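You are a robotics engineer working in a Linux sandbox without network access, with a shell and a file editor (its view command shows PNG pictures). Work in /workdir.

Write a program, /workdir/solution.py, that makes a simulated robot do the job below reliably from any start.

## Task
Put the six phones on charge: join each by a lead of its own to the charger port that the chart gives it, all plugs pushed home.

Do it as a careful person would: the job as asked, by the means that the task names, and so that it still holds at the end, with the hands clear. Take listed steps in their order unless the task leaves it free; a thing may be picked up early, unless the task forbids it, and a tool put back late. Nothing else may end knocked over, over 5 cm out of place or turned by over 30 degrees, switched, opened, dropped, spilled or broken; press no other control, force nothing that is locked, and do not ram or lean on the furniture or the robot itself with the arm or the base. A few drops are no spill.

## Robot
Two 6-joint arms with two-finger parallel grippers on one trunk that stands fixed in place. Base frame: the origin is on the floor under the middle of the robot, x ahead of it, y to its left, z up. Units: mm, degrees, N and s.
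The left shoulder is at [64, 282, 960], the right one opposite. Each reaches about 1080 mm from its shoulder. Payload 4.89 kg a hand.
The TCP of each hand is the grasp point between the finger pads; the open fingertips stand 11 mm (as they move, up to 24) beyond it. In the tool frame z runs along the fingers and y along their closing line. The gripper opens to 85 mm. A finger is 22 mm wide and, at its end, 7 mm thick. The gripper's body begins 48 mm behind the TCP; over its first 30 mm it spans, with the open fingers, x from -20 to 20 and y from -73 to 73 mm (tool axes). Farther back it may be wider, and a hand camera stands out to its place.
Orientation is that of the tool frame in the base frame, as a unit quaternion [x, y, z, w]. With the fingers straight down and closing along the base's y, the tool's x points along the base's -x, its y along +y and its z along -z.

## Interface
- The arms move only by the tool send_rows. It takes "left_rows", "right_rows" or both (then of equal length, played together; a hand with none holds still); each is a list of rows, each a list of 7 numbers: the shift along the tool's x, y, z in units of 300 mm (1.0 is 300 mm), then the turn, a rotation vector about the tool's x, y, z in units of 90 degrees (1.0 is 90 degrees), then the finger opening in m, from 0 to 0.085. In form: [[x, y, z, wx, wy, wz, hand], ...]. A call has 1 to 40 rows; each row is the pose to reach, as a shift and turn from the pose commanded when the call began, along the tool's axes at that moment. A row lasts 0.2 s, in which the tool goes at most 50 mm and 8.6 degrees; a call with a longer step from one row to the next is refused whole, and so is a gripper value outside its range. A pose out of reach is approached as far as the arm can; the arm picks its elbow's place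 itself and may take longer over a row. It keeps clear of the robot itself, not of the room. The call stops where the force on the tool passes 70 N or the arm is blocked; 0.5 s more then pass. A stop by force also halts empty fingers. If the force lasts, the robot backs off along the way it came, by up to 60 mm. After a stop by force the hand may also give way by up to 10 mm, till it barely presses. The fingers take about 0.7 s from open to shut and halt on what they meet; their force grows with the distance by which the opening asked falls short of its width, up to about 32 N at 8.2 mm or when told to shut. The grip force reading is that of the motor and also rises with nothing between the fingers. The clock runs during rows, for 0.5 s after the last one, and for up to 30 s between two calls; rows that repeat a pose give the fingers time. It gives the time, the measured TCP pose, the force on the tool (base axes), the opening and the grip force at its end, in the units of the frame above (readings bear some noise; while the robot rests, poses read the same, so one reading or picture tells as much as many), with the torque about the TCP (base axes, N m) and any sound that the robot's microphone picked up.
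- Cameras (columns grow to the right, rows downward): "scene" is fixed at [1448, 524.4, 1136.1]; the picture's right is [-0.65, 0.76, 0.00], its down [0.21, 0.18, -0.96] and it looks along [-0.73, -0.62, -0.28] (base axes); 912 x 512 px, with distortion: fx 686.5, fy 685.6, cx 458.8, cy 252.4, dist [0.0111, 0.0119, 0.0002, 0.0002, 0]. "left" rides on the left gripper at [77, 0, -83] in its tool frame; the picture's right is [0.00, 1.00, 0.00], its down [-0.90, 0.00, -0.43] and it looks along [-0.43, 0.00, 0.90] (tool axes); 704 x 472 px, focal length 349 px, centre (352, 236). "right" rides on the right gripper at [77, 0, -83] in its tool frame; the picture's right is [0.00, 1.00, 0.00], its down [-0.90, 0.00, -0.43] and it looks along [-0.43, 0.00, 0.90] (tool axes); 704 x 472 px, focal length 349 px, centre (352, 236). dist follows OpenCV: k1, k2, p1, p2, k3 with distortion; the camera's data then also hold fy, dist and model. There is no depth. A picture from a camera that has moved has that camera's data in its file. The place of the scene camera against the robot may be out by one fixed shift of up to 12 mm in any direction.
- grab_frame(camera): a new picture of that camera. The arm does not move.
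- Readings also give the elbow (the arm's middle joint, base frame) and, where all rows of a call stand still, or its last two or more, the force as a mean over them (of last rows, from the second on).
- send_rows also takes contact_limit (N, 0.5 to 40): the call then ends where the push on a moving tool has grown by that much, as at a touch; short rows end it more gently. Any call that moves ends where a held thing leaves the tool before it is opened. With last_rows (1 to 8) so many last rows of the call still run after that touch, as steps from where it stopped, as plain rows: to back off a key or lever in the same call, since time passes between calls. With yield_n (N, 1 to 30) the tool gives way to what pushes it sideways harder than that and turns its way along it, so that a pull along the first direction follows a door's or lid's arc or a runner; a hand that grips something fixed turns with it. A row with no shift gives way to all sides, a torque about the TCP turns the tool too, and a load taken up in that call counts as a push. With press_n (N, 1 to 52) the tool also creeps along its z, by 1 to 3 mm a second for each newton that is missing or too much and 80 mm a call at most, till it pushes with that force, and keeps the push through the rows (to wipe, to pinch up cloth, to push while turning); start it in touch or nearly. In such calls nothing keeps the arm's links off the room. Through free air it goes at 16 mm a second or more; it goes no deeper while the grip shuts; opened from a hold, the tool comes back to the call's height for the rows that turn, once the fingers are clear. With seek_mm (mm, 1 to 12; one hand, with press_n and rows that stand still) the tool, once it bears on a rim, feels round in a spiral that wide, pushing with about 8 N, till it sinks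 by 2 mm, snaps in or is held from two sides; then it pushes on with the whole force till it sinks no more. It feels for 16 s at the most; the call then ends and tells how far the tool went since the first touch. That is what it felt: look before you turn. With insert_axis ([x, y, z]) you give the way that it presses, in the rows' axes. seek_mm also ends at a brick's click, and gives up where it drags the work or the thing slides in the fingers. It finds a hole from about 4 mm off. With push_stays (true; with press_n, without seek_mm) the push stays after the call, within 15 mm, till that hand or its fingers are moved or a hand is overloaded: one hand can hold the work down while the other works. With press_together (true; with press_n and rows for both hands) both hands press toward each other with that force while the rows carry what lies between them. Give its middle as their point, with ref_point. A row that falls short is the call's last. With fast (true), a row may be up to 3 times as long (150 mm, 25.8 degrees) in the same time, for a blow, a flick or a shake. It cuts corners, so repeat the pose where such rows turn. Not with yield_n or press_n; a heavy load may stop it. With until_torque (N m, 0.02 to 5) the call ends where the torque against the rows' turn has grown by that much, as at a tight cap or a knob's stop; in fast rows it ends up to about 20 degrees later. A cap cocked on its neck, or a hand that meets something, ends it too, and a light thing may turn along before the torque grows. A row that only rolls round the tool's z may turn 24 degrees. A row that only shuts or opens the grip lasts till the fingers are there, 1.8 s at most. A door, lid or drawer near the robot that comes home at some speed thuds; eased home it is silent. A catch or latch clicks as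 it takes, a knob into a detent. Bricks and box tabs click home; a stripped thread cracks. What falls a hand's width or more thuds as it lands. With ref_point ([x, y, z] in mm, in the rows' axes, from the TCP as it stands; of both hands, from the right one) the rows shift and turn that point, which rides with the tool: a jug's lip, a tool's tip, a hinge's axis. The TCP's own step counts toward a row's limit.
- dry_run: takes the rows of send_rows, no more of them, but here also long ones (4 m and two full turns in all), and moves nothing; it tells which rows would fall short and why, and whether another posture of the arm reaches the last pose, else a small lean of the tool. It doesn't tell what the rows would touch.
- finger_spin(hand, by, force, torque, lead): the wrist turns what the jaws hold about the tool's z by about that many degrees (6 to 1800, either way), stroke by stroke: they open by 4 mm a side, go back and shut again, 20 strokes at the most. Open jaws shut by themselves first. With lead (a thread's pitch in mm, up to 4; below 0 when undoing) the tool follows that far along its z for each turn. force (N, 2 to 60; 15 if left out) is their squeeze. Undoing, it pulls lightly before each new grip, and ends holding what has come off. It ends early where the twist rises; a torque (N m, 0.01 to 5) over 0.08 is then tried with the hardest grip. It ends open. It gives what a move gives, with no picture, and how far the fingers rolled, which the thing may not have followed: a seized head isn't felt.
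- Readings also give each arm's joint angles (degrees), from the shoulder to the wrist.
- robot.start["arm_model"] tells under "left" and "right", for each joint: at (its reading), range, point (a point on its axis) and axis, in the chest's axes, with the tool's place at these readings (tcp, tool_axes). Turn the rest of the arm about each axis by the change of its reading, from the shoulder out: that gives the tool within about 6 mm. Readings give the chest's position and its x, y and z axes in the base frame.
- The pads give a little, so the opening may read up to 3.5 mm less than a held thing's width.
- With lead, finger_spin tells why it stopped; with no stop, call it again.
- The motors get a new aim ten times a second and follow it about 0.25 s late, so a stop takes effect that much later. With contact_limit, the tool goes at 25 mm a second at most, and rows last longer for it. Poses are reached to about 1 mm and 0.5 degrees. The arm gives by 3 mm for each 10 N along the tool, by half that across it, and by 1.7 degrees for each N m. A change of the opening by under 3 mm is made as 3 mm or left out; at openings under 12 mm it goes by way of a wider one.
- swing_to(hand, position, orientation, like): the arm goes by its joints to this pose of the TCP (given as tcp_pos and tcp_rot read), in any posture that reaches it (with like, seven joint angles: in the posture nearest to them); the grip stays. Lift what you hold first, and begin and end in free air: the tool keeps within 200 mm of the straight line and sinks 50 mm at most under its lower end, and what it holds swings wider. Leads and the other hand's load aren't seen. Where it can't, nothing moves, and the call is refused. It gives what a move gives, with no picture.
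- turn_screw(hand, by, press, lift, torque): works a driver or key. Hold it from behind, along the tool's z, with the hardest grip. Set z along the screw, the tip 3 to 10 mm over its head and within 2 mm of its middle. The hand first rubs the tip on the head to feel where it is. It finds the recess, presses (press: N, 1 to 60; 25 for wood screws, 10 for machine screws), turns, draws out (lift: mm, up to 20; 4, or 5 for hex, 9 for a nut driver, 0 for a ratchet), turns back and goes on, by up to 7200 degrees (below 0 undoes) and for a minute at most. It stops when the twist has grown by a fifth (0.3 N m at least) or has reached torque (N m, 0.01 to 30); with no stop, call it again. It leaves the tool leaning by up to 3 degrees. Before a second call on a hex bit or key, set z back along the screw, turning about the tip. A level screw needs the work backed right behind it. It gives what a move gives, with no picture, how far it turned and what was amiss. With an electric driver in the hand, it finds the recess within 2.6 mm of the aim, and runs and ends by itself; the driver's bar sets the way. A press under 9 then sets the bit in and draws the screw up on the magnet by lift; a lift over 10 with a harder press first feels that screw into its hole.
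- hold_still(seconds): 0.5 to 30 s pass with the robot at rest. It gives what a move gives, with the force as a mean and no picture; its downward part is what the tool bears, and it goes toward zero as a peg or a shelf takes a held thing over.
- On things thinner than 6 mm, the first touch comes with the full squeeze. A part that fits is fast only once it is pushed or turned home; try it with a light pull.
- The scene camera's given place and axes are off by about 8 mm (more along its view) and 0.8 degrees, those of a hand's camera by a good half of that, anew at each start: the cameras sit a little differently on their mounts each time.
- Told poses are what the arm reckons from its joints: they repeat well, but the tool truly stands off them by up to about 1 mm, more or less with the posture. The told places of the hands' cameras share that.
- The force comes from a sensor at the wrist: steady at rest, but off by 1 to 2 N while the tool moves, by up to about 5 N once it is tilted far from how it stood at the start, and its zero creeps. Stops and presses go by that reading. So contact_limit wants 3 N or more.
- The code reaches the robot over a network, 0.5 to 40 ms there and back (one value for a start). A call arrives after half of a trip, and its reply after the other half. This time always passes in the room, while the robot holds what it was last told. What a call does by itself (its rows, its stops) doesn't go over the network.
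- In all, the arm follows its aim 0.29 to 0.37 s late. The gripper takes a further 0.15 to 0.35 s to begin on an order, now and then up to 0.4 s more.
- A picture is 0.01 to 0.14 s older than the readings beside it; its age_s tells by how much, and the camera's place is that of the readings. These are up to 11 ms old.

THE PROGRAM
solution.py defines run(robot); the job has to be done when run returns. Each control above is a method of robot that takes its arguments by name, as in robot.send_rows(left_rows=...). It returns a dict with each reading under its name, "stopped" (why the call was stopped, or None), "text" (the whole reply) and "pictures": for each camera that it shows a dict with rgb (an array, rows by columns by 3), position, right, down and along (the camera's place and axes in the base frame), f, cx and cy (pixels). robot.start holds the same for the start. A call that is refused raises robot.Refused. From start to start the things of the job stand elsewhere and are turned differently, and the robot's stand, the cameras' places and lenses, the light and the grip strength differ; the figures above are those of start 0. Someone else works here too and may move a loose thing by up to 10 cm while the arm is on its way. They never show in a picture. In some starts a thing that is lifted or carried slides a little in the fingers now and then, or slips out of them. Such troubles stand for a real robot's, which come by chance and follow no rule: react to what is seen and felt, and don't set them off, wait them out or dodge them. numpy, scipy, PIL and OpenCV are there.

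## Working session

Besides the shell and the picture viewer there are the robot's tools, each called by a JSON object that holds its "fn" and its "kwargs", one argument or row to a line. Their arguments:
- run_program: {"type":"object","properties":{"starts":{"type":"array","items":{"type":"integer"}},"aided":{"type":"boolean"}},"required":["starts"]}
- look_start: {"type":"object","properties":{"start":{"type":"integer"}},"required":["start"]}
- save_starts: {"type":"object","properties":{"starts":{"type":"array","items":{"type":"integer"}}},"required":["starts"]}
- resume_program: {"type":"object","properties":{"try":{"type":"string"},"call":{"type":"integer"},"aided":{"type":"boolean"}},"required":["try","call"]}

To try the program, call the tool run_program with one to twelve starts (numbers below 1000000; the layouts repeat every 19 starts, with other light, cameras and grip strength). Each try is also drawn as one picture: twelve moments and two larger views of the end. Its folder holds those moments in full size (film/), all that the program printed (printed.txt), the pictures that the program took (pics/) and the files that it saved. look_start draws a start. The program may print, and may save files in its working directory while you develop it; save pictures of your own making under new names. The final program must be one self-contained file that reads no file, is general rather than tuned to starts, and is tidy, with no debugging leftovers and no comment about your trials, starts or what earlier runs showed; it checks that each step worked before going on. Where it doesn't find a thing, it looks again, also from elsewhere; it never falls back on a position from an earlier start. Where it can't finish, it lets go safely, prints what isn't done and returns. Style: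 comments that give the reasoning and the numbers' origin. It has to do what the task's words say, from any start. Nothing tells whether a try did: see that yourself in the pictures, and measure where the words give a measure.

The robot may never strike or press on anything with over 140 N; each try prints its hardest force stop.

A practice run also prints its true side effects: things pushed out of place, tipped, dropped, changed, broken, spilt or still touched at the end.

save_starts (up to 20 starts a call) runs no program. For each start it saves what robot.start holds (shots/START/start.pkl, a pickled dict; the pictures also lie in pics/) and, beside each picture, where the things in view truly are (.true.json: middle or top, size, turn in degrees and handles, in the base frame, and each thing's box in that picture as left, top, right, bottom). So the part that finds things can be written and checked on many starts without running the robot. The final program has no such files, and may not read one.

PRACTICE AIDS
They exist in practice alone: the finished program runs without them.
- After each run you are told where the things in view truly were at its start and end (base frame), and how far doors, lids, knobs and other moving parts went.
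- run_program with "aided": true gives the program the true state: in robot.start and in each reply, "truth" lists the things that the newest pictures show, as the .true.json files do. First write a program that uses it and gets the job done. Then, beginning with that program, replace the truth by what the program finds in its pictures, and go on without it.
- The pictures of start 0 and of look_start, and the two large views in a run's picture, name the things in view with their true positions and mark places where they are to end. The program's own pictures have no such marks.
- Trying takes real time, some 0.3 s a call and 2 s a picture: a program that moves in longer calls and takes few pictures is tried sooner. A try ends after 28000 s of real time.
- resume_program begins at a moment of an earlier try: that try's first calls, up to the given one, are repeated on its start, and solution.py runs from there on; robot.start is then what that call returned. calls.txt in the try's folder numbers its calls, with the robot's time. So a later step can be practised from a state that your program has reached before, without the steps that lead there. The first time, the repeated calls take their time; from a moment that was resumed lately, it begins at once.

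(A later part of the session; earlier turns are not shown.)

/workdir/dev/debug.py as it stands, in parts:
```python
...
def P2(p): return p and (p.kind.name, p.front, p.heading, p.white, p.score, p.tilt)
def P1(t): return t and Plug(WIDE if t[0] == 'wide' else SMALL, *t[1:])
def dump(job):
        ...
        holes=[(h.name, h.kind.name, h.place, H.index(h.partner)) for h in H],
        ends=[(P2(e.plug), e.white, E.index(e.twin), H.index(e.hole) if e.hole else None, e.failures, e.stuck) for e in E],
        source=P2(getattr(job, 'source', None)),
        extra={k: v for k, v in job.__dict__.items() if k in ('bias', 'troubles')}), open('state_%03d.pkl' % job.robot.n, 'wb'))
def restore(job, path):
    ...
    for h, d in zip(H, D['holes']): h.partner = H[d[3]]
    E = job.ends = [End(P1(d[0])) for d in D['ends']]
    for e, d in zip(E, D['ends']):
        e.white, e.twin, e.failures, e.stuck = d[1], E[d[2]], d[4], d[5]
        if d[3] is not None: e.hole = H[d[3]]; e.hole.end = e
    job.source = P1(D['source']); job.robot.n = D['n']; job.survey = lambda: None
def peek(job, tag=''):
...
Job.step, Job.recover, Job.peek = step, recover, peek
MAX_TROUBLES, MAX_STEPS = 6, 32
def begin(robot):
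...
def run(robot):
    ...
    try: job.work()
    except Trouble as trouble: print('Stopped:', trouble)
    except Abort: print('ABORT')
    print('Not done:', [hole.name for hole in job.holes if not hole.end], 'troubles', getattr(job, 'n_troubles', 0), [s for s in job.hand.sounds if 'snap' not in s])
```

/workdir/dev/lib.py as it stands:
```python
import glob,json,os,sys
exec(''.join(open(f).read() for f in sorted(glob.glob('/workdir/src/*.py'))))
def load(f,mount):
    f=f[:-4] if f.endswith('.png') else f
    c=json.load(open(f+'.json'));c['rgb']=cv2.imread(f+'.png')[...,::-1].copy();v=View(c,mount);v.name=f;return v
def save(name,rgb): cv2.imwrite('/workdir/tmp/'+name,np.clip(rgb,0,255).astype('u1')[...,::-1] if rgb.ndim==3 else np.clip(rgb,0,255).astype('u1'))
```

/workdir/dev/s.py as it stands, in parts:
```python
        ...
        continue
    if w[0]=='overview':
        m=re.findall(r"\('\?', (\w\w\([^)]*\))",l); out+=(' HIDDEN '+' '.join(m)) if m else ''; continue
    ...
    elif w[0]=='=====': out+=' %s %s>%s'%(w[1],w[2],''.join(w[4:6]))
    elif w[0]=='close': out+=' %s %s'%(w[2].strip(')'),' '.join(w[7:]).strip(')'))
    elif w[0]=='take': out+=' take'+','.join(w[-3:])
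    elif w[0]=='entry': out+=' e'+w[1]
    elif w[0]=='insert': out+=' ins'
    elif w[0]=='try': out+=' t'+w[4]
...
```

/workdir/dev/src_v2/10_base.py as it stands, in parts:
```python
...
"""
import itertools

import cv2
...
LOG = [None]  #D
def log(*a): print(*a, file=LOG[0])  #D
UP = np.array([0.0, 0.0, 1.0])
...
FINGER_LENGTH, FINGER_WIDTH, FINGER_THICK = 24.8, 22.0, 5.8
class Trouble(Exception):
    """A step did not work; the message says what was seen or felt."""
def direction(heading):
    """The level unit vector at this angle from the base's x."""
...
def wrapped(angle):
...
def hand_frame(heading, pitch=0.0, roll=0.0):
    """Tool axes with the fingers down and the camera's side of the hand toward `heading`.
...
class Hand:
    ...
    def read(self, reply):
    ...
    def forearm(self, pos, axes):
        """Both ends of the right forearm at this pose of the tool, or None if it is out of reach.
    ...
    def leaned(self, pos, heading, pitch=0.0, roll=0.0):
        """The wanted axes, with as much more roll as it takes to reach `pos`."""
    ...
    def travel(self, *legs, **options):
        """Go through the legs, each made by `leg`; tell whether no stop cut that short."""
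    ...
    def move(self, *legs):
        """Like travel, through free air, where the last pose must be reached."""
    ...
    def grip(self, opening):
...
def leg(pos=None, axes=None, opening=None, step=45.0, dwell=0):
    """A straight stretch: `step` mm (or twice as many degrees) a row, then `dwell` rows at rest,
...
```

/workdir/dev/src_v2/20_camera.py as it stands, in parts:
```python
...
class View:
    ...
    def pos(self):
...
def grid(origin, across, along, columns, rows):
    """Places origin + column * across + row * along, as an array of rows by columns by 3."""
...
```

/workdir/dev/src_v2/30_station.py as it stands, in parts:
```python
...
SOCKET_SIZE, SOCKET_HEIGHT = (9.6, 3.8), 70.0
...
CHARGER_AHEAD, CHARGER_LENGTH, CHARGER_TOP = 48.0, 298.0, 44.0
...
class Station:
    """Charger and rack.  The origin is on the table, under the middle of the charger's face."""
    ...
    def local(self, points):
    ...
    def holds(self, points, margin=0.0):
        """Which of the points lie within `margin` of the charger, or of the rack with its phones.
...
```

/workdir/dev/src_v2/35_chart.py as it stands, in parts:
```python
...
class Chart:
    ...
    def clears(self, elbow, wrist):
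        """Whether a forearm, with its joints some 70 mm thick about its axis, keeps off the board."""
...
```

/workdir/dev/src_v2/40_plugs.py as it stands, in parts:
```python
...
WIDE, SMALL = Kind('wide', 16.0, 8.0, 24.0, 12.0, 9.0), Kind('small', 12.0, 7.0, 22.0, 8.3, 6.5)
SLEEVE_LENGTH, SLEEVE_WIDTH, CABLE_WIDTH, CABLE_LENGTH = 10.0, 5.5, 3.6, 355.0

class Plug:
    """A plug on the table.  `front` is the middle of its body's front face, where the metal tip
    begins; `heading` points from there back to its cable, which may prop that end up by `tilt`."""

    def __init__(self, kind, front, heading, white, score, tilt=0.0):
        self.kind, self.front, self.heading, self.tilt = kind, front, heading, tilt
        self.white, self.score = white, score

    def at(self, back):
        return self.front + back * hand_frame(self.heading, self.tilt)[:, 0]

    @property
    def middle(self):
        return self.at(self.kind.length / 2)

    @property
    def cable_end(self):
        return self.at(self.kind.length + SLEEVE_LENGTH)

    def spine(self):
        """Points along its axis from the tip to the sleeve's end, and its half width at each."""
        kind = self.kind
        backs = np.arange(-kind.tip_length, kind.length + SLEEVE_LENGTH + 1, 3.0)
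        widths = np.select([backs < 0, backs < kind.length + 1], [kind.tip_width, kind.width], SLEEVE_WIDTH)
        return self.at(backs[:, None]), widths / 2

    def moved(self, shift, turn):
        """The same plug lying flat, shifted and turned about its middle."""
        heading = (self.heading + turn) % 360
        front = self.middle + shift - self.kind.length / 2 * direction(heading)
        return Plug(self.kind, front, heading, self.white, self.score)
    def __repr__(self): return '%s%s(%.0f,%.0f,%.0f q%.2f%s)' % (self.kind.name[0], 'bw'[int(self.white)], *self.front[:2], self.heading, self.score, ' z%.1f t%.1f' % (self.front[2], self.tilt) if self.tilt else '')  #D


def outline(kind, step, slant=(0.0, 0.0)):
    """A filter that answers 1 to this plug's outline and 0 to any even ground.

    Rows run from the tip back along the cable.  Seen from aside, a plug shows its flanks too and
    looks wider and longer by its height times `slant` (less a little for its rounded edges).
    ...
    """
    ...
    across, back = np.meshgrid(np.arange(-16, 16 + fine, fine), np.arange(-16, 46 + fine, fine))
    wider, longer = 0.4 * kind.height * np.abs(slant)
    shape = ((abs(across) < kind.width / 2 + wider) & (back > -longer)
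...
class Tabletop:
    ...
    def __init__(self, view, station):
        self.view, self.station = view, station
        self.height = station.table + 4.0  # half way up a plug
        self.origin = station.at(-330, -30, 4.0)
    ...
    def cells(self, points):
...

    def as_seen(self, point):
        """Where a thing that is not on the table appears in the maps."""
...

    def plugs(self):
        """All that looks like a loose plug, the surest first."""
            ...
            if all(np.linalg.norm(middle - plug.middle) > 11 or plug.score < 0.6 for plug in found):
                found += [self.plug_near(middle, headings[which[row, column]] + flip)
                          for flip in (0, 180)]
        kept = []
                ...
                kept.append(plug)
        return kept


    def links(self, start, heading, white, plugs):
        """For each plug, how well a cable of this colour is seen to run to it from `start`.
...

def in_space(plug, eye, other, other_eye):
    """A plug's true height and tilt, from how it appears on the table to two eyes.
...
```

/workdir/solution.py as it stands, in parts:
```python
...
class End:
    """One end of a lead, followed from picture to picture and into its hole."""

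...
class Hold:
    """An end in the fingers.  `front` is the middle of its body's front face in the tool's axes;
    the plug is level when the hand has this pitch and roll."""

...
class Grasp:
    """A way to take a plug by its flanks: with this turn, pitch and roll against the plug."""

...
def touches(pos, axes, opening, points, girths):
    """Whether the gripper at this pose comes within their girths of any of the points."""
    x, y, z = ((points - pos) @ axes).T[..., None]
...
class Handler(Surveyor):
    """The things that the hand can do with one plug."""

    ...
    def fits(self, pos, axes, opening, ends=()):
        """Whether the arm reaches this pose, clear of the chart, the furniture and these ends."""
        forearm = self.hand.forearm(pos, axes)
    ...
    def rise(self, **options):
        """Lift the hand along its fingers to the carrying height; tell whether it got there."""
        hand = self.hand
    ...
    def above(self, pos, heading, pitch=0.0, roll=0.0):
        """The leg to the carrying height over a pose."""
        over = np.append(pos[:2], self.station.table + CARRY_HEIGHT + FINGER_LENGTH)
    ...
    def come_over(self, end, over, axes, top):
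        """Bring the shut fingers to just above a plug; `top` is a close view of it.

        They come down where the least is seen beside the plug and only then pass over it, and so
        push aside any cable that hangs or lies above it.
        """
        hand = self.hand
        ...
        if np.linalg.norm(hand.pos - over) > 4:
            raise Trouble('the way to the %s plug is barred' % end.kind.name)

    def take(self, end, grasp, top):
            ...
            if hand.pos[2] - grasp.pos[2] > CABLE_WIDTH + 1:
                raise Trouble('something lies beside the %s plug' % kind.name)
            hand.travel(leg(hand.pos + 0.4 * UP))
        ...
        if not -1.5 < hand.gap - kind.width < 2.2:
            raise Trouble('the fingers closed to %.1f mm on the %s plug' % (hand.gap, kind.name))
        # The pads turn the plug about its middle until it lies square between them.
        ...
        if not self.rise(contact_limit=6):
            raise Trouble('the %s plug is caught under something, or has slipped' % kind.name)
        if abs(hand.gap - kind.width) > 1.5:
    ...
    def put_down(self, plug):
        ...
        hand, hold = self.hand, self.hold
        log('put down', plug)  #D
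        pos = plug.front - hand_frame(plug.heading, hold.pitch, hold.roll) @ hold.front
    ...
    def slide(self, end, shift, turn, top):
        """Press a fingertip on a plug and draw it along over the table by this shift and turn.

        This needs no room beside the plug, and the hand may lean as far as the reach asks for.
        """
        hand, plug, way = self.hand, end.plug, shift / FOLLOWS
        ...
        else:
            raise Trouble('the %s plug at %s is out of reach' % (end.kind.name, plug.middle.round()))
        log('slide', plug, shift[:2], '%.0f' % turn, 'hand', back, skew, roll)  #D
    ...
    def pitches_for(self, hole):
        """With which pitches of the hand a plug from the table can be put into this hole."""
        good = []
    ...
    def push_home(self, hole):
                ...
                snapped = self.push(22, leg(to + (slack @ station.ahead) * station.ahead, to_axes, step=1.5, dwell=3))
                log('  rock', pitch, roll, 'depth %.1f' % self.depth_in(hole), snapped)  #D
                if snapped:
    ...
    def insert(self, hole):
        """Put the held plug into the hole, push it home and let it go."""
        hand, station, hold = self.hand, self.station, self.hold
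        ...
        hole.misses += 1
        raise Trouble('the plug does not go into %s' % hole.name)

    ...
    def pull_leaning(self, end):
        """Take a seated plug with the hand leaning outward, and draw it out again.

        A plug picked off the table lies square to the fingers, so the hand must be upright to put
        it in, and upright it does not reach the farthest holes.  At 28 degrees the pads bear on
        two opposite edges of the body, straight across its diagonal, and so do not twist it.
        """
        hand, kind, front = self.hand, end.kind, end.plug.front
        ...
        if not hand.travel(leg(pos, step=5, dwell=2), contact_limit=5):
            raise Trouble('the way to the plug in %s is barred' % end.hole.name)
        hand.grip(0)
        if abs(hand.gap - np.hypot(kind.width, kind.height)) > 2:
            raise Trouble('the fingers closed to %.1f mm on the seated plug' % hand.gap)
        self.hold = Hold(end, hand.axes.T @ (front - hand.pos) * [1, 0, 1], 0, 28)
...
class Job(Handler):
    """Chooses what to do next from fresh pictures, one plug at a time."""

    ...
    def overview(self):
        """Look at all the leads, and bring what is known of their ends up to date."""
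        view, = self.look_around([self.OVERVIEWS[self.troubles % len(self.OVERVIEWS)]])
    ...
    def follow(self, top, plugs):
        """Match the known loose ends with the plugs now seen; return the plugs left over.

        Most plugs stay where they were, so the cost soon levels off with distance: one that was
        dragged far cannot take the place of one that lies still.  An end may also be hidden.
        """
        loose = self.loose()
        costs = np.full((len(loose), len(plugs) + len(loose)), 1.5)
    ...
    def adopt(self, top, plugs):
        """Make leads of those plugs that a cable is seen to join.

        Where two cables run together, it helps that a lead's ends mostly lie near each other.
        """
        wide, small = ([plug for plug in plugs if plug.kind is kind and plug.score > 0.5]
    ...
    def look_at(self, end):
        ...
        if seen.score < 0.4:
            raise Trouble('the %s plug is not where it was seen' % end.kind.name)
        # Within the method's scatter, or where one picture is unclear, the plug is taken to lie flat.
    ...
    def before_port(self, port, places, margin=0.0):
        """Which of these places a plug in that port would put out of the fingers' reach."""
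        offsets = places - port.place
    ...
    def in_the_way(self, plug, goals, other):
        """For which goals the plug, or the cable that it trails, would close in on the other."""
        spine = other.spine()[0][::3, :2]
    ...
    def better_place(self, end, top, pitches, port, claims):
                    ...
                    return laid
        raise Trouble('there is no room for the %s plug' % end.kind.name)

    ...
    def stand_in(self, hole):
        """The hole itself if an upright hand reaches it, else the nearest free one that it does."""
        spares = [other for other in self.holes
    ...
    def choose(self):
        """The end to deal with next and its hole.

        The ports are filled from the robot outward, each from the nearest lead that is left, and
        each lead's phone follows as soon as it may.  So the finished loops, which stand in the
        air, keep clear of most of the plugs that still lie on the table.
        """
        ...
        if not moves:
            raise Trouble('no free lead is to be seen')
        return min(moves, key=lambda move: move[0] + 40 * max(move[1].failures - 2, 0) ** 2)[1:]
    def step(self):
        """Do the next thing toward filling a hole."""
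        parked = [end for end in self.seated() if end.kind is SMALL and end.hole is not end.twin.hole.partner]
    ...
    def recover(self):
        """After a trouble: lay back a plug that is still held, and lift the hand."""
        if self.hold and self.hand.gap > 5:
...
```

```bash
cd /workdir && python -c "
import pickle;s=pickle.load(open('shots/0/start.pkl','rb'))
for side in ('right','left'):
  m=s['arm_model'][side]
  for k,v in m.items(): print(side,k,v)
"; cat dev/reach.py
```

```text
right at [5.92, 18.9, 0.0, 81.74, 100.7, 90.11, 5.88]
right range [[-170.0, 170.0], [-95.0, 112.0], [0.0, 0.0], [2.0, 164.0], [-66.0, 273.0], [-170.0, 170.0], [-175.0, 175.0]]
right point [[60.0, -420.0, 0.0], [45.8, -282.7, 0.0], [45.8, -282.7, 0.0], [196.2, -398.8, 402.1], [579.4, -359.1, 329.7], [566.3, -232.8, 329.7], [665.9, -222.6, 229.7]]
right axis [[0.0, 0.0, 1.0], [-0.1032, 0.9947, 0.0], [0.0, 0.0, 0.0], [-0.1032, 0.9947, 0.0], [0.1032, -0.9947, 0.0], [-0.9947, -0.1032, -0.001], [0.0012, -0.0018, -1.0]]
right slides [False, False, False, False, False, False, False]
right tcp [666.1, -222.9, 87.7]
right tool_axes [[-1.0, -0.0007, -0.0012], [-0.0007, 1.0, -0.0018], [0.0012, -0.0018, -1.0]]
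left at [-1.53, 16.42, 0.0, 92.29, 108.66, 89.99, -1.56]
left range [[-170.0, 170.0], [-95.0, 112.0], [0.0, 0.0], [2.0, 164.0], [-66.0, 273.0], [-170.0, 170.0], [-175.0, 175.0]]
left point [[60.0, 420.0, 0.0], [63.7, 282.0, 0.0], [63.7, 282.0, 0.0], [180.3, 416.2, 407.7], [551.4, 426.2, 281.9], [554.8, 299.2, 281.9], [654.7, 301.9, 181.9]]
left axis [[0.0, 0.0, -1.0], [-0.0268, 0.9996, 0.0], [0.0, 0.0, 0.0], [-0.0268, 0.9996, 0.0], [0.0268, -0.9996, 0.0], [0.9996, 0.0268, -0.0008], [0.0008, 0.0002, 1.0]]
left slides [False, False, False, False, False, False, False]
left tcp [654.6, 301.8, 39.8]
left tool_axes [[-1.0, 0.0005, 0.0008], [0.0005, 1.0, -0.0002], [-0.0008, -0.0002, -1.0]]
import numpy as np,pickle
from scipy.spatial.transform import Rotation as Rot
def frame(yaw, pitch=0.0, roll=0.0):
    c, s = np.cos(np.radians(yaw)), np.sin(np.radians(yaw))
    R = np.array([[c, s, 0], [s, -c, 0], [0, 0, -1.0]])
    return R @ Rot.from_euler('x', roll, degrees=True).as_matrix() @ Rot.from_euler('y', pitch, degrees=True).as_matrix()
def stretch(p,R,side=-1):
    w=p-242*R[:,2]-[60,420*side,960]
    r=np.hypot(w[0],w[1]);a=np.arctan2(w[1],w[0])+side*np.arcsin(133.8/r)
    u=np.array([np.cos(a),np.sin(a),0]);z=R[:,2]
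    n=np.array([-z[2],z@u]);n/=np.linalg.norm(n)
    return np.linalg.norm(np.array([w@u,w[2]])-100*n)
if __name__=='__main__':
    s=pickle.load(open('shots/0/start.pkl','rb'));m=s['arm_model']['right'];P=np.array(m['point']);A=np.array(m['axis'])
    print('upper',np.linalg.norm(np.cross(P[3]-P[1],A[1])),'fore',np.linalg.norm(np.cross(P[4]-P[3],A[1])),'lat',(P[6]-P[0])@A[1],'w',np.linalg.norm(P[6]-P[5]),'tool',np.linalg.norm(P[6]-m['tcp']))
    print(frame(90,10,15)[:,2])
    print('check', stretch(np.array([666.2,-222.9,1047.5]),frame(180)), np.linalg.norm(np.cross(P[4]-P[1],A[1])))
    for name,x,y,z in [('red0',989.5,-125,810),('red worst',1000,-115,810),('red4',992,-216,810),('blue worst',922,-115,810),('p1',925,-67,767)]:
        for pitch in (-15,0,10,20,30):
            out=[]
            for lim in (815,810,805):
                for roll in np.arange(0,40,.5):
                    R=frame(90,pitch,-roll);p=np.array([x,y+24,z])-21*R[:,2]
                    if stretch(p,R)<lim:break
                out.append(roll)
            print(name,pitch,out)
```

```bash
cd /workdir && cat > dev/t_top3.py <<'E'
exec(open('/workdir/dev/t_top2.py').read().split("if __name__")[0])
j=job_for(4)
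print('max x of plug middle at y=-30, heading 90; rows pitch, cols (turn,roll)')
cols=[(t,r) for t in (0,-10,-20) for r in (0,6,10)]
print('   ',cols)
for hd in (90,115):
  for p in (0,10,15,20,30,40):
    out=[]
    for t,ro in cols:
        x=880
        while x<1100:
            pl=Plug(WIDE,np.array([x,-30,744.])-12*direction(hd),hd,True,1)
            g=Grasp(pl,t,p,ro,740)
            if j.hand.forearm(g.pos,g.axes) is None: break
            x+=2
        out.append(x)
    print(hd,p,out)
E
python dev/t_top3.py
```

```text
max x of plug middle at y=-30, heading 90; rows pitch, cols (turn,roll)
    [(0, 0), (0, 6), (0, 10), (-10, 0), (-10, 6), (-10, 10), (-20, 0), (-20, 6), (-20, 10)]
90 0 [892, 920, 938, 892, 916, 932, 890, 912, 926]
90 10 [910, 938, 956, 918, 942, 958, 924, 944, 958]
90 15 [920, 946, 962, 930, 954, 968, 938, 960, 972]
90 20 [928, 952, 970, 940, 964, 978, 952, 972, 984]
90 30 [940, 964, 978, 960, 980, 994, 976, 994, 1006]
90 40 [950, 970, 984, 974, 992, 1002, 994, 1008, 1018]
115 0 [892, 924, 942, 892, 922, 942, 892, 920, 938]
115 10 [892, 922, 940, 900, 928, 948, 908, 936, 954]
115 15 [890, 920, 938, 902, 932, 950, 914, 942, 958]
115 20 [888, 918, 936, 904, 932, 950, 920, 946, 964]
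115 30 [884, 910, 928, 908, 934, 950, 930, 954, 970]
115 40 [880, 902, 918, 908, 932, 946, 936, 958, 972]
```

```bash
cd /workdir
python - <<'E'
import re
p='/workdir/src/40_plugs.py'
s=open(p).read()
a=s.index('class Plug:'); b=s.index('def outline(')
s=s[:a]+'''class Plug:
    """Where a plug lies.  `front` is the middle of its body's front face, where the metal tip
    begins; `heading` points from there back to its cable, and that end is raised by `tilt`."""

    def __init__(self, kind, front, heading, white, score, tilt=0.0):
        self.kind, self.front, self.heading, self.tilt = kind, front, heading % 360, tilt
        self.white, self.score = white, score
        self.axis = np.cos(np.radians(tilt)) * direction(heading) + np.sin(np.radians(tilt)) * UP

    def at(self, back):
        return self.front + back * self.axis

    @property
    def middle(self):
        return self.at(self.kind.length / 2)

    @property
    def cable_end(self):
        return self.at(self.kind.length + SLEEVE_LENGTH)

    def spine(self):
        """Points along its axis from the tip to the sleeve's end, and its half width at each."""
        kind = self.kind
        backs = np.arange(-kind.tip_length, kind.length + SLEEVE_LENGTH + 1, 3.0)
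        widths = np.select([backs < 0, backs < kind.length + 1], [kind.tip_width, kind.width],
                           SLEEVE_WIDTH)
        return self.at(backs[:, None]), widths / 2

    def moved(self, shift, turn=0.0, tilt=0.0, kind=None):
        """The same plug shifted, turned about its middle and given this tilt."""
        plug = Plug(kind or self.kind, self.front, self.heading + turn, self.white, self.score, tilt)
        plug.front = self.middle + shift - plug.kind.length / 2 * plug.axis
        return plug
    def __repr__(self): return '%s%s(%.0f,%.0f,%.0f q%.2f%s)' % (self.kind.name[0], 'bw'[int(self.white)], *self.middle[:2], self.heading, self.score, ' z%.1f t%.1f' % (self.middle[2], self.tilt) if self.tilt or abs(self.middle[2] - 744) > 2 else '')  #D


@functools.lru_cache(2000)
'''+s[b:]
a=s.index('    def as_seen('); b=s.index('    def plugs(self)')
s=s[:a]+'''    def as_seen(self, points):
        """Where things that are not on the table appear in the maps."""
        sight = points - self.view.pos
        return self.view.pos + sight * (self.height - self.view.pos[2]) / sight[..., 2:]

    def fit(self, rough, turns):
        """The best fit within 7 mm and these turns of a roughly known plug, at its height."""
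        kind, sight, fits = rough.kind, rough.middle - self.view.pos, []
        weights, front_row = outline(kind, self.STEP, tuple(
            round(abs(sight @ direction(rough.heading + turn) / sight[2]), 1) for turn in (-90, 0)))
        columns = (np.arange(weights.shape[1] + 28) - weights.shape[1] // 2 - 14) * self.STEP
        rows = (np.arange(weights.shape[0] + 28) - front_row - 14) * self.STEP
        for turn in turns:
            trial = rough.moved(0, turn, rough.tilt)
            places = grid(trial.front, direction(trial.heading - 90), trial.axis, columns, rows)
            scores = cv2.matchTemplate(self.read(self.cover, self.as_seen(places)), weights,
                                       cv2.TM_CCORR)
            _, score, _, (column, row) = cv2.minMaxLoc(scores)
            fits.append((score, *places[row + front_row, column + weights.shape[1] // 2], turn))
        # The mean over the fits that are nearly as good as the best is finer than their steps.
        fits = np.array(fits)
        score = fits[:, 0].max()
        *front, turn = np.average(fits[:, 1:], 0, np.maximum(fits[:, 0] - score + 0.015, 0))
        plug = Plug(kind, np.array(front), rough.heading + turn, False, score, rough.tilt)
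        # A black body may shine, so its round sleeve and cable are asked as well.
        spine = grid(plug.front, direction(plug.heading - 90), plug.axis, [-1, 0, 1],
                     np.arange(2, kind.length + 18))
        plug.white = np.median(self.read(self.shade, self.as_seen(spine))) > -0.1
        return plug

    def plug_near(self, rough, kinds):
        rough = max((self.fit(rough.moved(0, 0, rough.tilt, kind), range(-12, 13, 6))
                     for kind in kinds), key=lambda plug: plug.score)
        return self.fit(rough, range(-5, 6))

'''+s[b:]
s=s.replace('''                found += [self.plug_near(middle, headings[which[row, column]] + flip)
                          for flip in (0, 180)]''','''                rough = Plug(WIDE, middle, headings[which[row, column]], False, 0.0)
                rough.front = middle - WIDE.length / 2 * rough.axis
                found += [self.plug_near(rough.moved(0, flip), (WIDE, SMALL)) for flip in (0, 180)]''')
s=s.replace('''        return kept


    def links''','''        return kept

    def links''')
s=s.replace("def outline(kind, step, slant=(0.0, 0.0)):","def outline(kind, step, slant=(0.0, 0.0)):").replace("0.4 * kind.height * np.abs(slant)","0.4 * kind.height * np.array(slant)")
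a=s.index('def in_space(')
s=s[:a]+'''def in_space(rough, top, slanted):
    """A plug's true height and tilt, from its fits to a picture from above and one from aside.

    To each eye, the plug's axis lies in one plane with its fit; the two planes cross in it.
    """
    plug, other = (tabletop.plug_near(rough, [rough.kind]) for tabletop in (top, slanted))
    eye, other_eye = top.view.pos, slanted.view.pos
    normal, other_normal = np.cross(plug.front - eye, plug.axis), np.cross(other.front - other_eye, other.axis)
    axis = np.cross(normal, other_normal)
    axis *= np.sign(axis @ plug.axis) / np.linalg.norm(axis)
    sight = plug.front - eye
    front = eye + sight * ((other_eye - eye) @ other_normal) / (sight @ other_normal)
    score = (plug.score + other.score) / 2 - 0.3 * (plug.white != rough.white)
    return Plug(plug.kind, front, np.degrees(np.arctan2(axis[1], axis[0])), rough.white, score,
                np.clip(np.degrees(np.arcsin(axis[2])), -50, 50))


def locate(rough, eye, top, slanted):
    """Measure a plug that was seen from `eye` in two close pictures.

    It may hang on a cable, and so be anywhere along that line of sight; low is likelier.
    """
    table, found = top.station.table, []
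    for height in range(4, 60, 9):
        along = (eye - rough.middle) * (table + height - rough.middle[2]) / (eye - rough.middle)[2]
        found.append(in_space(rough.moved(along), top, slanted))
        if found[-1].score > 0.62 and abs(found[-1].middle[2] - table - height) < 7:
            break
    plug = in_space(max(found, key=lambda plug: plug.score - abs(plug.middle[2] - table) / 500), top, slanted)
    # Against plugs known to lie flat, the method reads 2 degrees of tilt too little, and scatters
    # by 2 degrees and 1.5 mm.  Within that, a plug is taken to be level and to touch the table.
    tilt = plug.tilt + 2 if abs(plug.tilt + 2) > 4 else 0.0
    resting = plug.kind.height / 2 + plug.kind.length / 2 * np.sin(np.radians(abs(tilt)))
    free = plug.middle[2] - table - resting
    return plug.moved(-(free if free < 2.5 else 0.5) * UP, 0, tilt)
'''
open(p,'w').write(s)
p='/workdir/src/10_base.py'
s=open(p).read()
s=s.replace("import itertools\n","import functools\nimport itertools\n")
open(p,'w').write(s)
E
cat > dev/t_loc.py <<'E'
exec(open('/workdir/dev/lib.py').read())
sys.path.insert(0,'/workdir/dev'); from p import pic
import re
LOG[0]=open('/dev/null','w')
for run in sys.argv[1:]:
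    D=pickle.load(open(sorted(glob.glob('/workdir/runs/%s/state_*.pkl'%run))[0],'rb'))
    st=Station(*D['station'][:2]); st.cast=D['station'][2]
    pics=[]; 
    for l in open('/workdir/runs/%s/log.txt'%run):
        if l.startswith('  picture'): pics.append(int(l.split()[1]))
        if l.startswith('====='): m=re.search(r'(\w)(\w)\((-?\d+),(-?\d+),(-?\d+)',l); ov=pics[-1]
        if l.startswith('close'):
            vs=[load(pic(run,n),D['mount']) for n in (ov,pics[-2],pics[-1])]
            rough=Plug(WIDE if m[1]=='w' else SMALL,np.array([int(m[3]),int(m[4]),744.]),int(m[5]),m[2]=='w',1)
            t0=time.time(); tops=[Tabletop(v,st) for v in vs[1:]]; t1=time.time()
            p=locate(rough,vs[0].pos,tops[1],tops[0])
            print(run,pics[-1],rough,'->',p,'%.1f %.1f'%(t1-t0,time.time()-t1),'old',l.strip().split(') ')[-1])
E
python dev/t_loc.py 022_start3 022_start4
```

```text
022_start3 27 wb(632,50,114 q1.00) -> wb(632,51,115 q0.71) 0.3 0.1 old wb(637,40,115 q0.70 z745.5 t-4.0)
022_start3 47 sb(595,24,51 q1.00) -> sb(595,23,53 q0.71) 0.2 0.1 old sb(588,14,53 q0.70 z742.9 t0.8)
022_start3 88 ww(699,-4,96 q1.00) -> ww(699,-3,96 q0.69) 0.2 0.1 old ww(700,-16,96 q0.67 z745.1 t-2.4)
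022_start3 108 sw(661,-12,76 q1.00) -> sw(661,-12,78 q0.66) 0.2 0.1 old sw(659,-23,78 q0.65 z743.9 t0.5)
022_start3 160 sw(646,-10,66 q1.00) -> sw(651,-6,71 q0.65 z753.4 t-10.8) 0.2 0.1 old sw(648,-17,73 q0.45 z754.2 t2.8)
022_start3 183 sw(626,11,54 q1.00) -> sw(626,11,54 q0.62) 0.2 0.3 old sw(621,4,55 q0.60 z743.8 t-0.1)
022_start3 235 sw(626,13,54 q1.00) -> sw(626,12,56 q0.69) 0.2 0.1 old sw(620,3,56 q0.64 z744.0 t-0.4)
022_start3 287 sw(625,13,55 q1.00) -> sw(626,13,56 q0.70) 0.2 0.1 old sw(620,4,56 q0.66 z744.0 t0.4)
022_start3 335 wb(773,-19,93 q1.00) -> wb(773,-18,93 q0.72) 0.2 0.1 old wb(773,-30,93 q0.71 z745.2 t-3.0)
022_start3 355 ww(846,5,89 q1.00) -> ww(845,6,88 q0.69) 0.2 0.1 old ww(844,-6,88 q0.67 z745.8 t-2.3)
022_start3 375 sb(735,-11,80 q1.00) -> sb(733,-12,88 q0.56 z743.4 t-4.0) 0.2 0.3 old sb(733,-23,88 q0.56 z746.0 t-5.8)
022_start3 427 sb(730,-18,88 q1.00) -> sb(731,-18,88 q0.57 z744.2 t8.2) 0.2 0.3 old sb(730,-29,87 q0.53 z742.3 t6.2)
022_start4 36 wb(617,-67,109 q1.00) -> wb(618,-67,110 q0.72) 0.2 0.1 old wb(622,-78,111 q0.72 z744.8 t-4.4)
022_start4 56 sb(583,-90,46 q1.00) -> sb(583,-91,48 q0.72) 0.3 0.1 old sb(575,-99,47 q0.72 z743.1 t-0.2)
022_start4 76 ww(704,-126,81 q1.00) -> ww(705,-125,81 q0.75) 0.2 0.1 old ww(703,-138,81 q0.70 z744.0 t-1.5)
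022_start4 91 ww(697,-110,79 q1.00) -> ww(698,-111,79 q0.74) 0.3 0.1 old ww(696,-122,79 q0.70 z743.8 t-1.8)
022_start4 111 sw(652,-129,79 q1.00) -> sw(653,-129,80 q0.71) 0.2 0.1 old sw(651,-140,80 q0.65 z743.2 t-0.2)
022_start4 131 wb(766,-123,88 q1.00) -> wb(767,-123,88 q0.73) 0.2 0.1 old wb(766,-135,88 q0.71 z743.9 t-2.6)
022_start4 160 ww(846,-114,101 q1.00) -> ww(846,-113,101 q0.76) 0.2 0.1 old ww(848,-125,101 q0.72 z744.6 t-2.5)
022_start4 180 sb(731,-115,80 q1.00) -> sb(732,-115,80 q0.70) 0.2 0.1 old sb(730,-126,80 q0.64 z742.8 t-1.5)
022_start4 232 sb(731,-116,81 q1.00) -> sb(731,-117,82 q0.71) 0.2 0.1 old sb(729,-127,82 q0.66 z743.2 t-1.0)
022_start4 284 sb(730,-118,84 q1.00) -> sb(730,-118,84 q0.72) 0.2 0.1 old sb(729,-129,84 q0.66 z742.4 t-0.6)
022_start4 336 sb(728,-120,86 q1.00) -> sb(729,-119,86 q0.71) 0.2 0.1 old sb(728,-130,86 q0.66 z743.6 t-1.1)
022_start4 388 sb(727,-120,87 q1.00) -> sb(728,-120,88 q0.71) 0.2 0.1 old sb(727,-131,88 q0.66 z742.6 t-0.3)
022_start4 440 sb(727,-121,90 q1.00) -> sb(727,-122,89 q0.71) 0.2 0.1 old sb(727,-133,89 q0.64 z742.7 t-0.2)
022_start4 488 wb(910,-84,58 q1.00) -> wb(911,-83,58 q0.73) 0.2 0.1 old wb(904,-93,58 q0.72 z745.1 t-2.5)
022_start4 508 sb(878,-65,59 q1.00) -> sb(878,-65,59 q0.73) 0.2 0.1 old sb(872,-74,59 q0.72 z742.3 t-1.0)
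```

```bash
cd /workdir && cat > src/60_skills.py <<'E'


# --------------------------------------------------------------------------- handling a plug

CARRY_HEIGHT = 92.0  # of the fingertips: over the phones and the cables that hang from them
GIVE = 0.42  # mm that the hand gives for each N along a plug, as read after pushes
FOLLOWS = 0.92  # the share of a fingertip's way that a plug pressed under it goes along

# The gripper as boxes: half width, half depth less half the opening, and the span along the tool.
HULL = np.array([(11, 6, 5, 24.8), (11, 9, -13, 5), (14, 30, -48, -13), (20, 55, -78, -48),
                 (40, 35, -150, -78), (55, 45, -300, -150)])
FINGER_FRONT = np.array([-FINGER_WIDTH / 2, 0, FINGER_LENGTH])  # between the tips' front corners


class End:
    """One end of a lead, followed from picture to picture and into its hole."""

    def __init__(self, plug, eye):
        self.plug, self.eye = plug, eye  # as last seen, and from where
        self.kind, self.white = plug.kind, plug.white
        self.twin = self.hole = None
        self.failures = self.shifts = 0
        self.fumbles = 0  # grasps that failed where it lies now
        self.searches = 0  # close looks in a row that did not find it


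class Hold:
    """An end in the fingers.  `front` is the middle of its body's front face in the tool's axes;
    the plug is level when the hand has this pitch and roll, unless the hold is only `rough`."""

    def __init__(self, end, front, pitch, roll=0.0, rough=False):
        self.end, self.kind = end, end.kind
        self.front, self.pitch, self.roll, self.rough = front, pitch, roll, rough


class Grasp:
    """A way to take a plug by its flanks: with this turn, pitch and roll against the plug."""

    def __init__(self, plug, turn, pitch, roll, table, pitches):
        self.turn, self.pitch, self.roll = turn, pitch, roll
        kind, skew, heading = plug.kind, np.radians(abs(turn)), plug.heading + turn
        # Only a plug that lay flat, taken nearly square with a pitch that suits its hole, can go
        # straight there.  Any other is levelled first, and has to stand out of the fingers for it.
        self.rough = bool(plug.tilt or plug.middle[2] > table + 5 or pitch not in pitches or roll > 6)
        depth = kind.height / 2 - (1.6 if self.rough else 0.4)
        self.opening = kind.width * np.cos(skew) + 30 * np.sin(skew) + 8
        self.axes = hand_frame(heading, pitch + plug.tilt, roll)
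        # The fingers stay 3 mm short of the plug's front, and more where they will lean over it.
        lead = 3 + 18 * np.tan(np.radians(np.clip(pitch, 0, 15))) - kind.length / 2
        depth -= FINGER_WIDTH * np.sin(np.radians(max(-pitch, 0)))
        corner = plug.middle + hand_frame(heading, plug.tilt) @ [lead, 0, depth]
        lowest = min((self.axes @ [x * FINGER_WIDTH, y * (self.opening / 2 + FINGER_THICK), 0])[2]
                     for x in (0, 1) for y in (-1, 1))
        corner[2] = max(corner[2], table + 0.4 - lowest)
        self.pos = corner - self.axes @ FINGER_FRONT
        # When rolled, the upper finger must still meet 3 mm of the flank.
        raised = ((self.opening + kind.width) / 2 + FINGER_THICK) * np.sin(np.radians(roll))
        self.bites = raised < kind.height - 3


def plug_axis(pitch):
    """The way from a held plug's tip to its cable, in the tool's axes."""
    return hand_frame(0, pitch).T @ direction(0)


def touches(pos, axes, opening, points, girths):
    """Whether the gripper at this pose comes within their girths of any of the points."""
    x, y, z = ((points - pos) @ axes).T[..., None]
    width, depth, back, front = HULL.T
    girths = girths[:, None]
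    return ((abs(x) < width + 1) & (abs(y) < depth + opening / 2 + girths)
            & (z > back) & (z < front + girths)).any()


class Handler(Surveyor):
    """The things that the hand can do with one plug."""

    def __init__(self, robot):
        super().__init__(robot)
        self.ends = []
        self.hold = None
        self.bias = 0.0  # by how much the holes were felt to lie across from their seen places

    def across(self, point):
        return self.station.local(point)[0]

    def reaches(self, pos, axes):
        forearm = self.hand.forearm(pos, axes)
        return forearm is not None and self.chart.clears(*forearm)

    def fits(self, pos, axes, opening, ends=()):
        """Whether the arm reaches this pose, clear of the chart, the furniture and these ends."""
        if not self.reaches(pos, axes):
            return False
        hull = pos + np.array([[x * width, y * (depth + opening / 2), z]
                               for width, depth, back, front in HULL for x in (-1, 1)
                               for y in (-1, 0, 1) for z in np.linspace(back, front, 4)]) @ axes.T
        return not (self.station.holds(hull, 0.5).any()
                    or any(touches(pos, axes, opening, *end.plug.spine()) for end in ends))

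    def seated(self):
        return [end for end in self.ends if end.hole]

    def loose(self):
        return [end for end in self.ends if not end.hole]

    def rise(self, **options):
        """Lift the hand along its fingers to the carrying height; tell whether it got there."""
        hand = self.hand
        lift = self.station.table + CARRY_HEIGHT + FINGER_LENGTH - hand.pos[2]
        away = -hand.axes[:, 2] * lift / max(-hand.axes[2, 2], 0.6)
        return lift <= 0 or hand.travel(leg(hand.pos + min(lift, 10) * UP, step=5),
                                        leg(hand.pos + away, step=30), **options)

    def above(self, pos, heading, pitch=0.0, roll=0.0):
        """The leg to the carrying height over a pose."""
        over = np.append(pos[:2], self.station.table + CARRY_HEIGHT + FINGER_LENGTH)
        return leg(over, self.hand.leaned(over, heading, pitch, roll), step=35, dwell=1)

    def look_at(self, end):
        """Measure a loose plug from 200 mm, from above and from 125 mm to its side, with the open
        fingers over all cables.  Return the picture from above."""
        station, rough = self.station, end.plug
        off_square = wrapped(2 * (rough.heading - station.heading)) / 2
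        heading = station.heading + np.clip(off_square - np.clip(off_square, -30, 30), -30, 60)
        tops = []
        for aside in (125, 0):
            for roll in range(0, 50, 4):
                axes = hand_frame(heading, 0, roll)
                pos = rough.middle + aside * direction(heading + 90) - (112 + 1.5 * roll) * axes[:, 2]
                if self.hand.forearm(pos, axes) is not None:
                    break
            tops.append(Tabletop(self.look_from(pos, heading, 0, roll), station))
        plug = locate(rough, end.eye, tops[1], tops[0])
        log('close', plug)  #D
        for t in self.truth:  #D
            if 'plug' in t['name'] and np.linalg.norm(t['centre'] - plug.middle) < 15: log('   truth', t['name'], t['centre'] - plug.at((plug.kind.length - plug.kind.tip_length) / 2), (t['yaw'] - 90) % 360, 'tilt', 90 - t['tilt'])  #D
        # A plug in the open scores 0.7, one among cables 0.55, and cables alone up to 0.4.
        end.searches = 0 if plug.score > 0.45 else end.searches + 1
        if end.searches:
            raise Trouble('the %s plug is not where it was seen' % end.kind.name)
        end.plug, end.eye = plug, tops[1].view.pos
        return tops[1]

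    def plan_grasp(self, plug, pitches, others, limit=np.inf):
        """The plainest grasp that the arm can make among these other ends, or None.

        `pitches` are those that suit its hole.  The pads square a plug that lies up to 15 degrees
        off their line or 8 degrees off level.
        """
        def oddness(choice):
            return np.square(choice) @ [1, 0.5, 6] + 200 * (choice[1] not in pitches)

        choices = itertools.product(range(-15, 16, 5), range(-15, 31, 5), range(0, 9, 2))
        for choice in sorted(choices, key=oddness):
            if oddness(choice) > limit:
                break
            grasp = Grasp(plug, *choice, self.station.table, pitches)
            if grasp.bites and self.fits(grasp.pos, grasp.axes, grasp.opening, others):
                return grasp
        return None

    def come_over(self, end, over, axes, top):
        """Bring the shut fingers to just above a plug; `top` is a close view of it.

        They come down where the least is seen beside the plug and only then pass over it, and so
        push aside any cable that hangs or lies above it.
        """
        hand, plug = self.hand, end.plug
        sideways = direction(plug.heading - 90)

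        def clutter(offset):
            patch = grid(plug.middle + offset * sideways, sideways, plug.axis, range(-8, 9), range(-16, 20))
            return (top.read(top.cover, top.as_seen(patch + 10 * UP)).mean() + abs(offset) / 400
                    + (not self.fits(over + offset * sideways, axes, 0, self.seated())))

        offset = min((-16, 16, -22, 22, -28, 28, 0), key=clutter)
        entry = over + offset * sideways
        hand.move(leg(entry - 85 * axes[:, 2] / -axes[2, 2], axes, 0, dwell=2),
                  leg(entry - 35 * axes[:, 2], step=30))
        hand.travel(leg(entry, step=5, dwell=1), leg(over, step=5, dwell=1), contact_limit=5)
        log('  entry', offset, hand.pos - over)  #D
        if np.linalg.norm(hand.pos - over) > 4:
            raise Trouble('the way to the %s plug is barred' % end.kind.name)

    def take(self, end, grasp, top):
        """Pick up a loose plug."""
        hand, kind, plug = self.hand, end.kind, end.plug
        log('take', plug, grasp.turn, grasp.pitch, grasp.roll)  #D
        self.come_over(end, grasp.pos + (kind.height + 1.5) * UP, grasp.axes, top)
        hand.grip(grasp.opening)
        if not hand.travel(leg(grasp.pos, step=2), contact_limit=4):
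            # They stand on something; if that is a cable, they can pass over it and still bite.
            if hand.pos[2] - grasp.pos[2] > CABLE_WIDTH + 1:
                raise Trouble('something lies beside the %s plug' % kind.name)
            hand.travel(leg(hand.pos + 0.4 * UP))
        hand.grip(0)
        if hand.gap > kind.width + 2.2 and hand.pos[2] < grasp.pos[2] + 2:
            # A cable is caught along with the plug: take the plug above it.
            hand.grip(grasp.opening)
            hand.travel(leg(np.append(grasp.pos[:2], grasp.pos[2] + CABLE_WIDTH - grasp.rough)))
            hand.grip(0)
        if not -1.5 < hand.gap - kind.width < 2.2:
            raise Trouble('the fingers closed to %.1f mm on the %s plug' % (hand.gap, kind.name))
        # The pads turn the plug about its middle until it lies square between them.
        front = hand.axes.T @ (plug.middle - hand.pos) * [1, 0, 1] - kind.length / 2 * plug_axis(grasp.pitch)
        log('hold', front, hand.gap)  #D
        self.hold = Hold(end, front, grasp.pitch, rough=grasp.rough)
        if not self.rise(contact_limit=6):
            raise Trouble('the %s plug is caught under something, or has slipped' % kind.name)
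        self.check_hold()

    def check_hold(self):
        kind, gap = self.hold.kind, self.hand.gap
        if abs(gap - (np.hypot(kind.width, kind.height) if self.hold.roll else kind.width)) > 2:
            raise Trouble('the fingers are %.1f mm apart with the %s plug' % (gap, kind.name))

    def held_front(self):
        return self.hand.pos + self.hand.axes @ self.hold.front

    def put_down(self):
        """Lay the held end back on the table, where it was taken from."""
        hand, hold, plug = self.hand, self.hold, self.hold.end.plug
        log('put down', plug)  #D
        front = np.append(plug.front[:2], self.station.table + plug.kind.height / 2)
        pos = front - hand_frame(plug.heading, hold.pitch, hold.roll) @ hold.front
        if np.linalg.norm((pos - hand.pos)[:2]) > 12:
            self.rise()
            hand.travel(self.above(pos, plug.heading, hold.pitch, hold.roll))
        axes = hand.leaned(pos + 20 * UP, plug.heading, hold.pitch, hold.roll)
        hand.travel(leg(pos + 20 * UP, axes, step=25, dwell=1))
        hand.travel(leg(pos - UP, step=3), contact_limit=4)
        self.let_go()

    def let_go(self):
        self.hand.grip(min(self.hand.gap + 9, 85))
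        self.hold = None
        self.rise()

    def slide(self, end, shift, turn, top):
        """Press a fingertip on a plug and draw it along over the table by this shift and turn.

        This needs no room beside the plug, and the hand may lean as far as the reach asks for.
        """
        hand, plug, kind, way = self.hand, end.plug, end.kind, shift / FOLLOWS
        # The finger begins on the plug's trailing side, as it creeps forward over it.
        sideways = direction(plug.heading - 90)
        early = np.clip((shift - way) @ sideways / 2, 2 - kind.width / 2, kind.width / 2 - 2)
        sink = (plug.middle[2] - self.station.table - kind.height / 2) * UP
        choices = itertools.product((0, 8, 16), range(-180, 180, 15), range(-42, 49, 6))
        for back, skew, roll in sorted(choices, key=lambda choice: (
                3 * choice[0] + abs(wrapped(2 * choice[1])) / 8 + abs(choice[2])
                + abs(wrapped(plug.heading + choice[1] - self.station.heading)) / 10)):
            spot = plug.at(kind.length / 2 + back) + early * sideways + kind.height / 2 * UP
            edge = [0, -np.sign(roll) * FINGER_THICK, FINGER_LENGTH]
            axes, last_axes = (hand_frame(plug.heading + skew + more, 0, roll) for more in (0, turn))
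            first, last = spot - axes @ edge, spot + way - last_axes @ edge
            if all(self.fits(pos - sink, to, 0, self.seated()) for pos, to in ((first, axes), (last, last_axes))):
                break
        else:
            raise Trouble('the %s plug at %s is out of reach' % (kind.name, plug.middle.round()))
        log('slide', plug, shift[:2], '%.0f' % turn, 'hand', back, skew, roll)  #D
        self.come_over(end, first + (2 + 0.25 * abs(plug.tilt)) * UP, axes, top)
        hand.travel(leg(first - sink - 6 * UP, step=2), contact_limit=4)
        # 1.2 mm beyond the touch make some 4 N.  At over 10 mm a second the fingertip would skid.
        pressed = (hand.pos[2] - first[2] - 1.2) * UP
        log('  pressed', pressed[2])  #D
        hand.travel(leg(first + pressed, dwell=1), leg(last + pressed, last_axes, step=1.8, dwell=2),
                    leg(last + pressed + 5 * UP), contact_limit=12)
        end.plug = plug.moved(shift - sink, turn)
        self.rise()

    def pitches_for(self, hole):
        """With which pitches of the hand a plug from the table can be put into this hole."""
        station, good = self.station, []
        for pitch in (0, 5, 10, 15):
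            seat = hole.place - hand_frame(station.heading, pitch) @ [-14 - 0.3 * pitch, 0, 21]
            if all(self.reaches(seat + ahead * station.ahead, hand_frame(station.heading, pitch, 1))
                   for ahead in (0, hole.kind.tip_length + 5)):
                good.append(pitch)
        return good

    def press(self, force, way, stretch):
        """Push that way with this force during the leg; return whether a plug snapped in."""
        hand, heard = self.hand, len(self.hand.sounds)
        hand.travel(stretch, press_n=force, insert_axis=[float(x) for x in hand.aim_axes.T @ way])
        # The commanded pose now lies deeper than the hand, by what the arm gives.
        hand.aim = hand.pos - GIVE * (hand.force @ way) * way
        return any('snap' in sound for sound in hand.sounds[heard:])

    def level(self, hole):
        """Press the held plug on the charger's top, with the hand pitched as this hole needs it.

        The plug turns between the pads until it lies flat, and the hand's height then tells how
        deep it sits in them.
        """
        hand, station, hold, kind = self.hand, self.station, self.hold, self.hold.kind
        pitch = min(self.pitches_for(hole), key=lambda pitch: abs(pitch - hold.pitch / 2))
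        axes = hand_frame(station.heading, pitch)
        front = hold.front + kind.length / 2 * (plug_axis(hold.pitch) - plug_axis(pitch))
        cables = [self.across(end.hole.place) for end in self.seated() if end.kind is SMALL]
        for across in sorted(range(-135, 136, 5), key=lambda across: abs(across - self.across(hole.place))):
            flat = station.at(across, -kind.length - 3, CHARGER_TOP + kind.height / 2)
            pos = flat - axes @ front
            if (all(abs(across - cable) > 27 for cable in cables)
                    and self.reaches(pos + 25 * UP, axes) and self.reaches(pos, axes)):
                break
        else:
            return
        hand.move(self.above(pos, station.heading, pitch), leg(pos + 22 * UP, axes, step=20, dwell=1))
        self.peek('before level')  #D
        self.press(10, -UP, leg(dwell=14))
        deeper = flat[2] - (hand.pos + hand.axes @ front)[2]
        log('level', across, hold.pitch, pitch, '%.1f' % deeper)  #D
        hold.front, hold.pitch, hold.rough = front + hand.axes.T @ (deeper * UP), pitch, False
        hand.move(leg(pos + 8 * UP, step=5), self.above(pos, station.heading, pitch))
        self.check_hold()

    def depth_in(self, hole):
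        return self.hold.kind.tip_length - (self.held_front() - hole.place) @ self.station.ahead

    def rock(self, hole):
        """Rock a plug about the opening while pushing it; return whether it snapped in.

        One that is more than 3 degrees askew jams half way, mostly with its nose too low.
        """
        hand, station = self.hand, self.station
        pos, axes = hand.pos, hand.axes
        for pitch, roll in ((0, 4), (0, -4), (-4, 0), (-8, 0), (4, 0), (0, 0)):
            turn = Rotation.from_rotvec(pitch * station.across + roll * station.ahead, degrees=True)
            to, to_axes = hole.place + turn.apply(pos - hole.place), turn.as_matrix() @ axes
            if self.reaches(to, to_axes):
                slack = hand.aim + hand.aim_axes @ self.hold.front - (to + to_axes @ self.hold.front)
                to = to + (slack @ station.ahead) * station.ahead
                snapped = self.press(22, -station.ahead, leg(to, to_axes, step=1.5, dwell=3))
                log('  rock', pitch, roll, 'depth %.1f' % self.depth_in(hole), snapped)  #D
                if snapped:
                    return True
        return False

    def entries(self, hole, before, axes):
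        """Where the plug may come down in front of a hole, the best place first.

        Coming straight down, it cannot drive a cable before it.  But it passes beside one that
        hangs from a phone above, on the outside of that cable's bend, and then nudges it away.
        """
        station, offsets = self.station, [0, 20, -20]
        for end in self.seated():
            apart = self.across(end.hole.place) - self.across(hole.place)
            if abs(apart) < 24 and end.hole.place[2] > hole.place[2] + 10:
                outside = np.copysign(28, self.across(end.hole.place) - self.across(end.twin.plug.middle))
                offsets = [apart + outside, apart - outside, 0]
        places = [before + offset * station.across + 3 * station.ahead for offset in offsets]
        return sorted(places, key=lambda place: not self.fits(place, axes, hole.kind.width + 4, self.seated()))

    def try_hole(self, hole, attempt):
        """Feel for the hole with the held plug and push it home; return whether it snapped in."""
        hand, station, hold = self.hand, self.station, self.hold
        axes = hand_frame(station.heading, hold.pitch, hold.roll)
        seat = hole.place - axes @ hold.front
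        before = seat + self.bias * station.across + (hold.kind.tip_length + 4) * station.ahead
        entry = self.entries(hole, before, axes)[attempt]
        log('insert', hole.name, seat, self.bias, entry - before)  #D
        hand.move(self.above(entry, station.heading, hold.pitch, hold.roll),
                  leg(entry + 20 * UP, hand.leaned(entry, station.heading, hold.pitch, hold.roll), step=20))
        clear = hand.travel(leg(entry, step=5, dwell=1), leg(before, axes, step=5, dwell=1), contact_limit=6)
        self.check_hold()
        self.peek()  #D

        def drawn_back():
            out = hand.pos + max((before - hand.pos) @ station.ahead, 0) * station.ahead
            return leg(out, step=6, dwell=1)

        def poke(offset):
            """The snap takes some 16 N.  Beyond 3.5 mm the tip is surely in the hole."""
            if depths:
                hand.move(drawn_back(), leg(before + 1.6 * (offset[0] * station.across + offset[1] * UP), axes, dwell=1))
            snapped = self.press(22, -station.ahead, leg(dwell=9))
            depths[offset] = self.depth_in(hole)
            log('  try', *offset, 'depth %.1f' % depths[offset], snapped)  #D
            return snapped

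        # An opening's funnel takes a plug from 1.1 mm off, so pokes 1.6 mm apart leave no gap.
        depths, snapped = {}, False
        for offset in [(0, 0), (1, 0), (-1, 0), (0, 1), (0, -1), (1, 1), (-1, 1), (1, -1), (-1, -1)] * clear:
            snapped = poke(offset)
            if snapped or not -2.5 < depths[offset] < 4:
                break
        if depths and not snapped:
            deepest = max(depths, key=depths.get)
            if depths[deepest] > min(np.median(list(depths.values())) + 0.6, 4):
                snapped = (deepest != offset and poke(deepest)) or self.rock(hole)
        if snapped:
            self.bias += 0.5 * np.clip((hand.pos - seat) @ station.across - self.bias, -2, 2)
            hand.travel(leg(hand.pos, step=4, dwell=1))
            log('SEATED', hole.name, offset, 'off', hand.pos - seat, 'F', hand.force)  #D
        else:
            self.peek('failed')  #D
            hand.travel(drawn_back(), leg(entry, axes, step=8))
            self.rise()
        return snapped

    def insert(self, hole):
        """Put the held plug into the hole, push it home and let it go."""
        hold = self.hold
        for attempt in range(3):
            if (attempt or hold.rough) and not hold.roll:
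                self.level(hole)
            if self.try_hole(hole, attempt):
                front = np.append(self.held_front()[:2], hole.place[2])
                hole.end, hold.end.hole = hold.end, hole
                hold.end.plug = Plug(hold.kind, front, self.station.heading, hold.end.white, 1.0)
                return self.let_go()
        hole.misses += 1
        raise Trouble('the plug does not go into %s' % hole.name)

    def pull_leaning(self, end):
        """Take a seated plug with the hand leaning outward, and draw it out again.

        A plug picked off the table lies square to the fingers, so the hand must be upright to put
        it in, and upright it does not reach the farthest holes.  At 28 degrees the pads bear on
        two opposite edges of the body, straight across its diagonal, and so do not twist it.
        """
        hand, station, kind, front = self.hand, self.station, end.kind, end.plug.front
        axes = hand_frame(station.heading, 0, 28)
        # 8.5 mm behind the body's front, the lower finger clears the shelf.
        pos = front - axes @ [-19.5, 0, 14]
        hand.move(leg(pos - 40 * axes[:, 2], axes, kind.width + 12, dwell=3))
        if not hand.travel(leg(pos, step=5, dwell=2), contact_limit=5):
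            raise Trouble('the way to the plug in %s is barred' % end.hole.name)
        hand.grip(0)
        if abs(hand.gap - np.hypot(kind.width, kind.height)) > 2:
            raise Trouble('the fingers closed to %.1f mm on the seated plug' % hand.gap)
        self.hold = Hold(end, hand.axes.T @ (front - hand.pos) * [1, 0, 1], 0, 28)
        # Should it have to be put down, then well in front of its port.
        end.plug = end.plug.moved((CHARGER_AHEAD + 50) * station.ahead - (SOCKET_HEIGHT - 4) * UP)
        end.hole.end = end.hole = None
        heard = len(hand.sounds)
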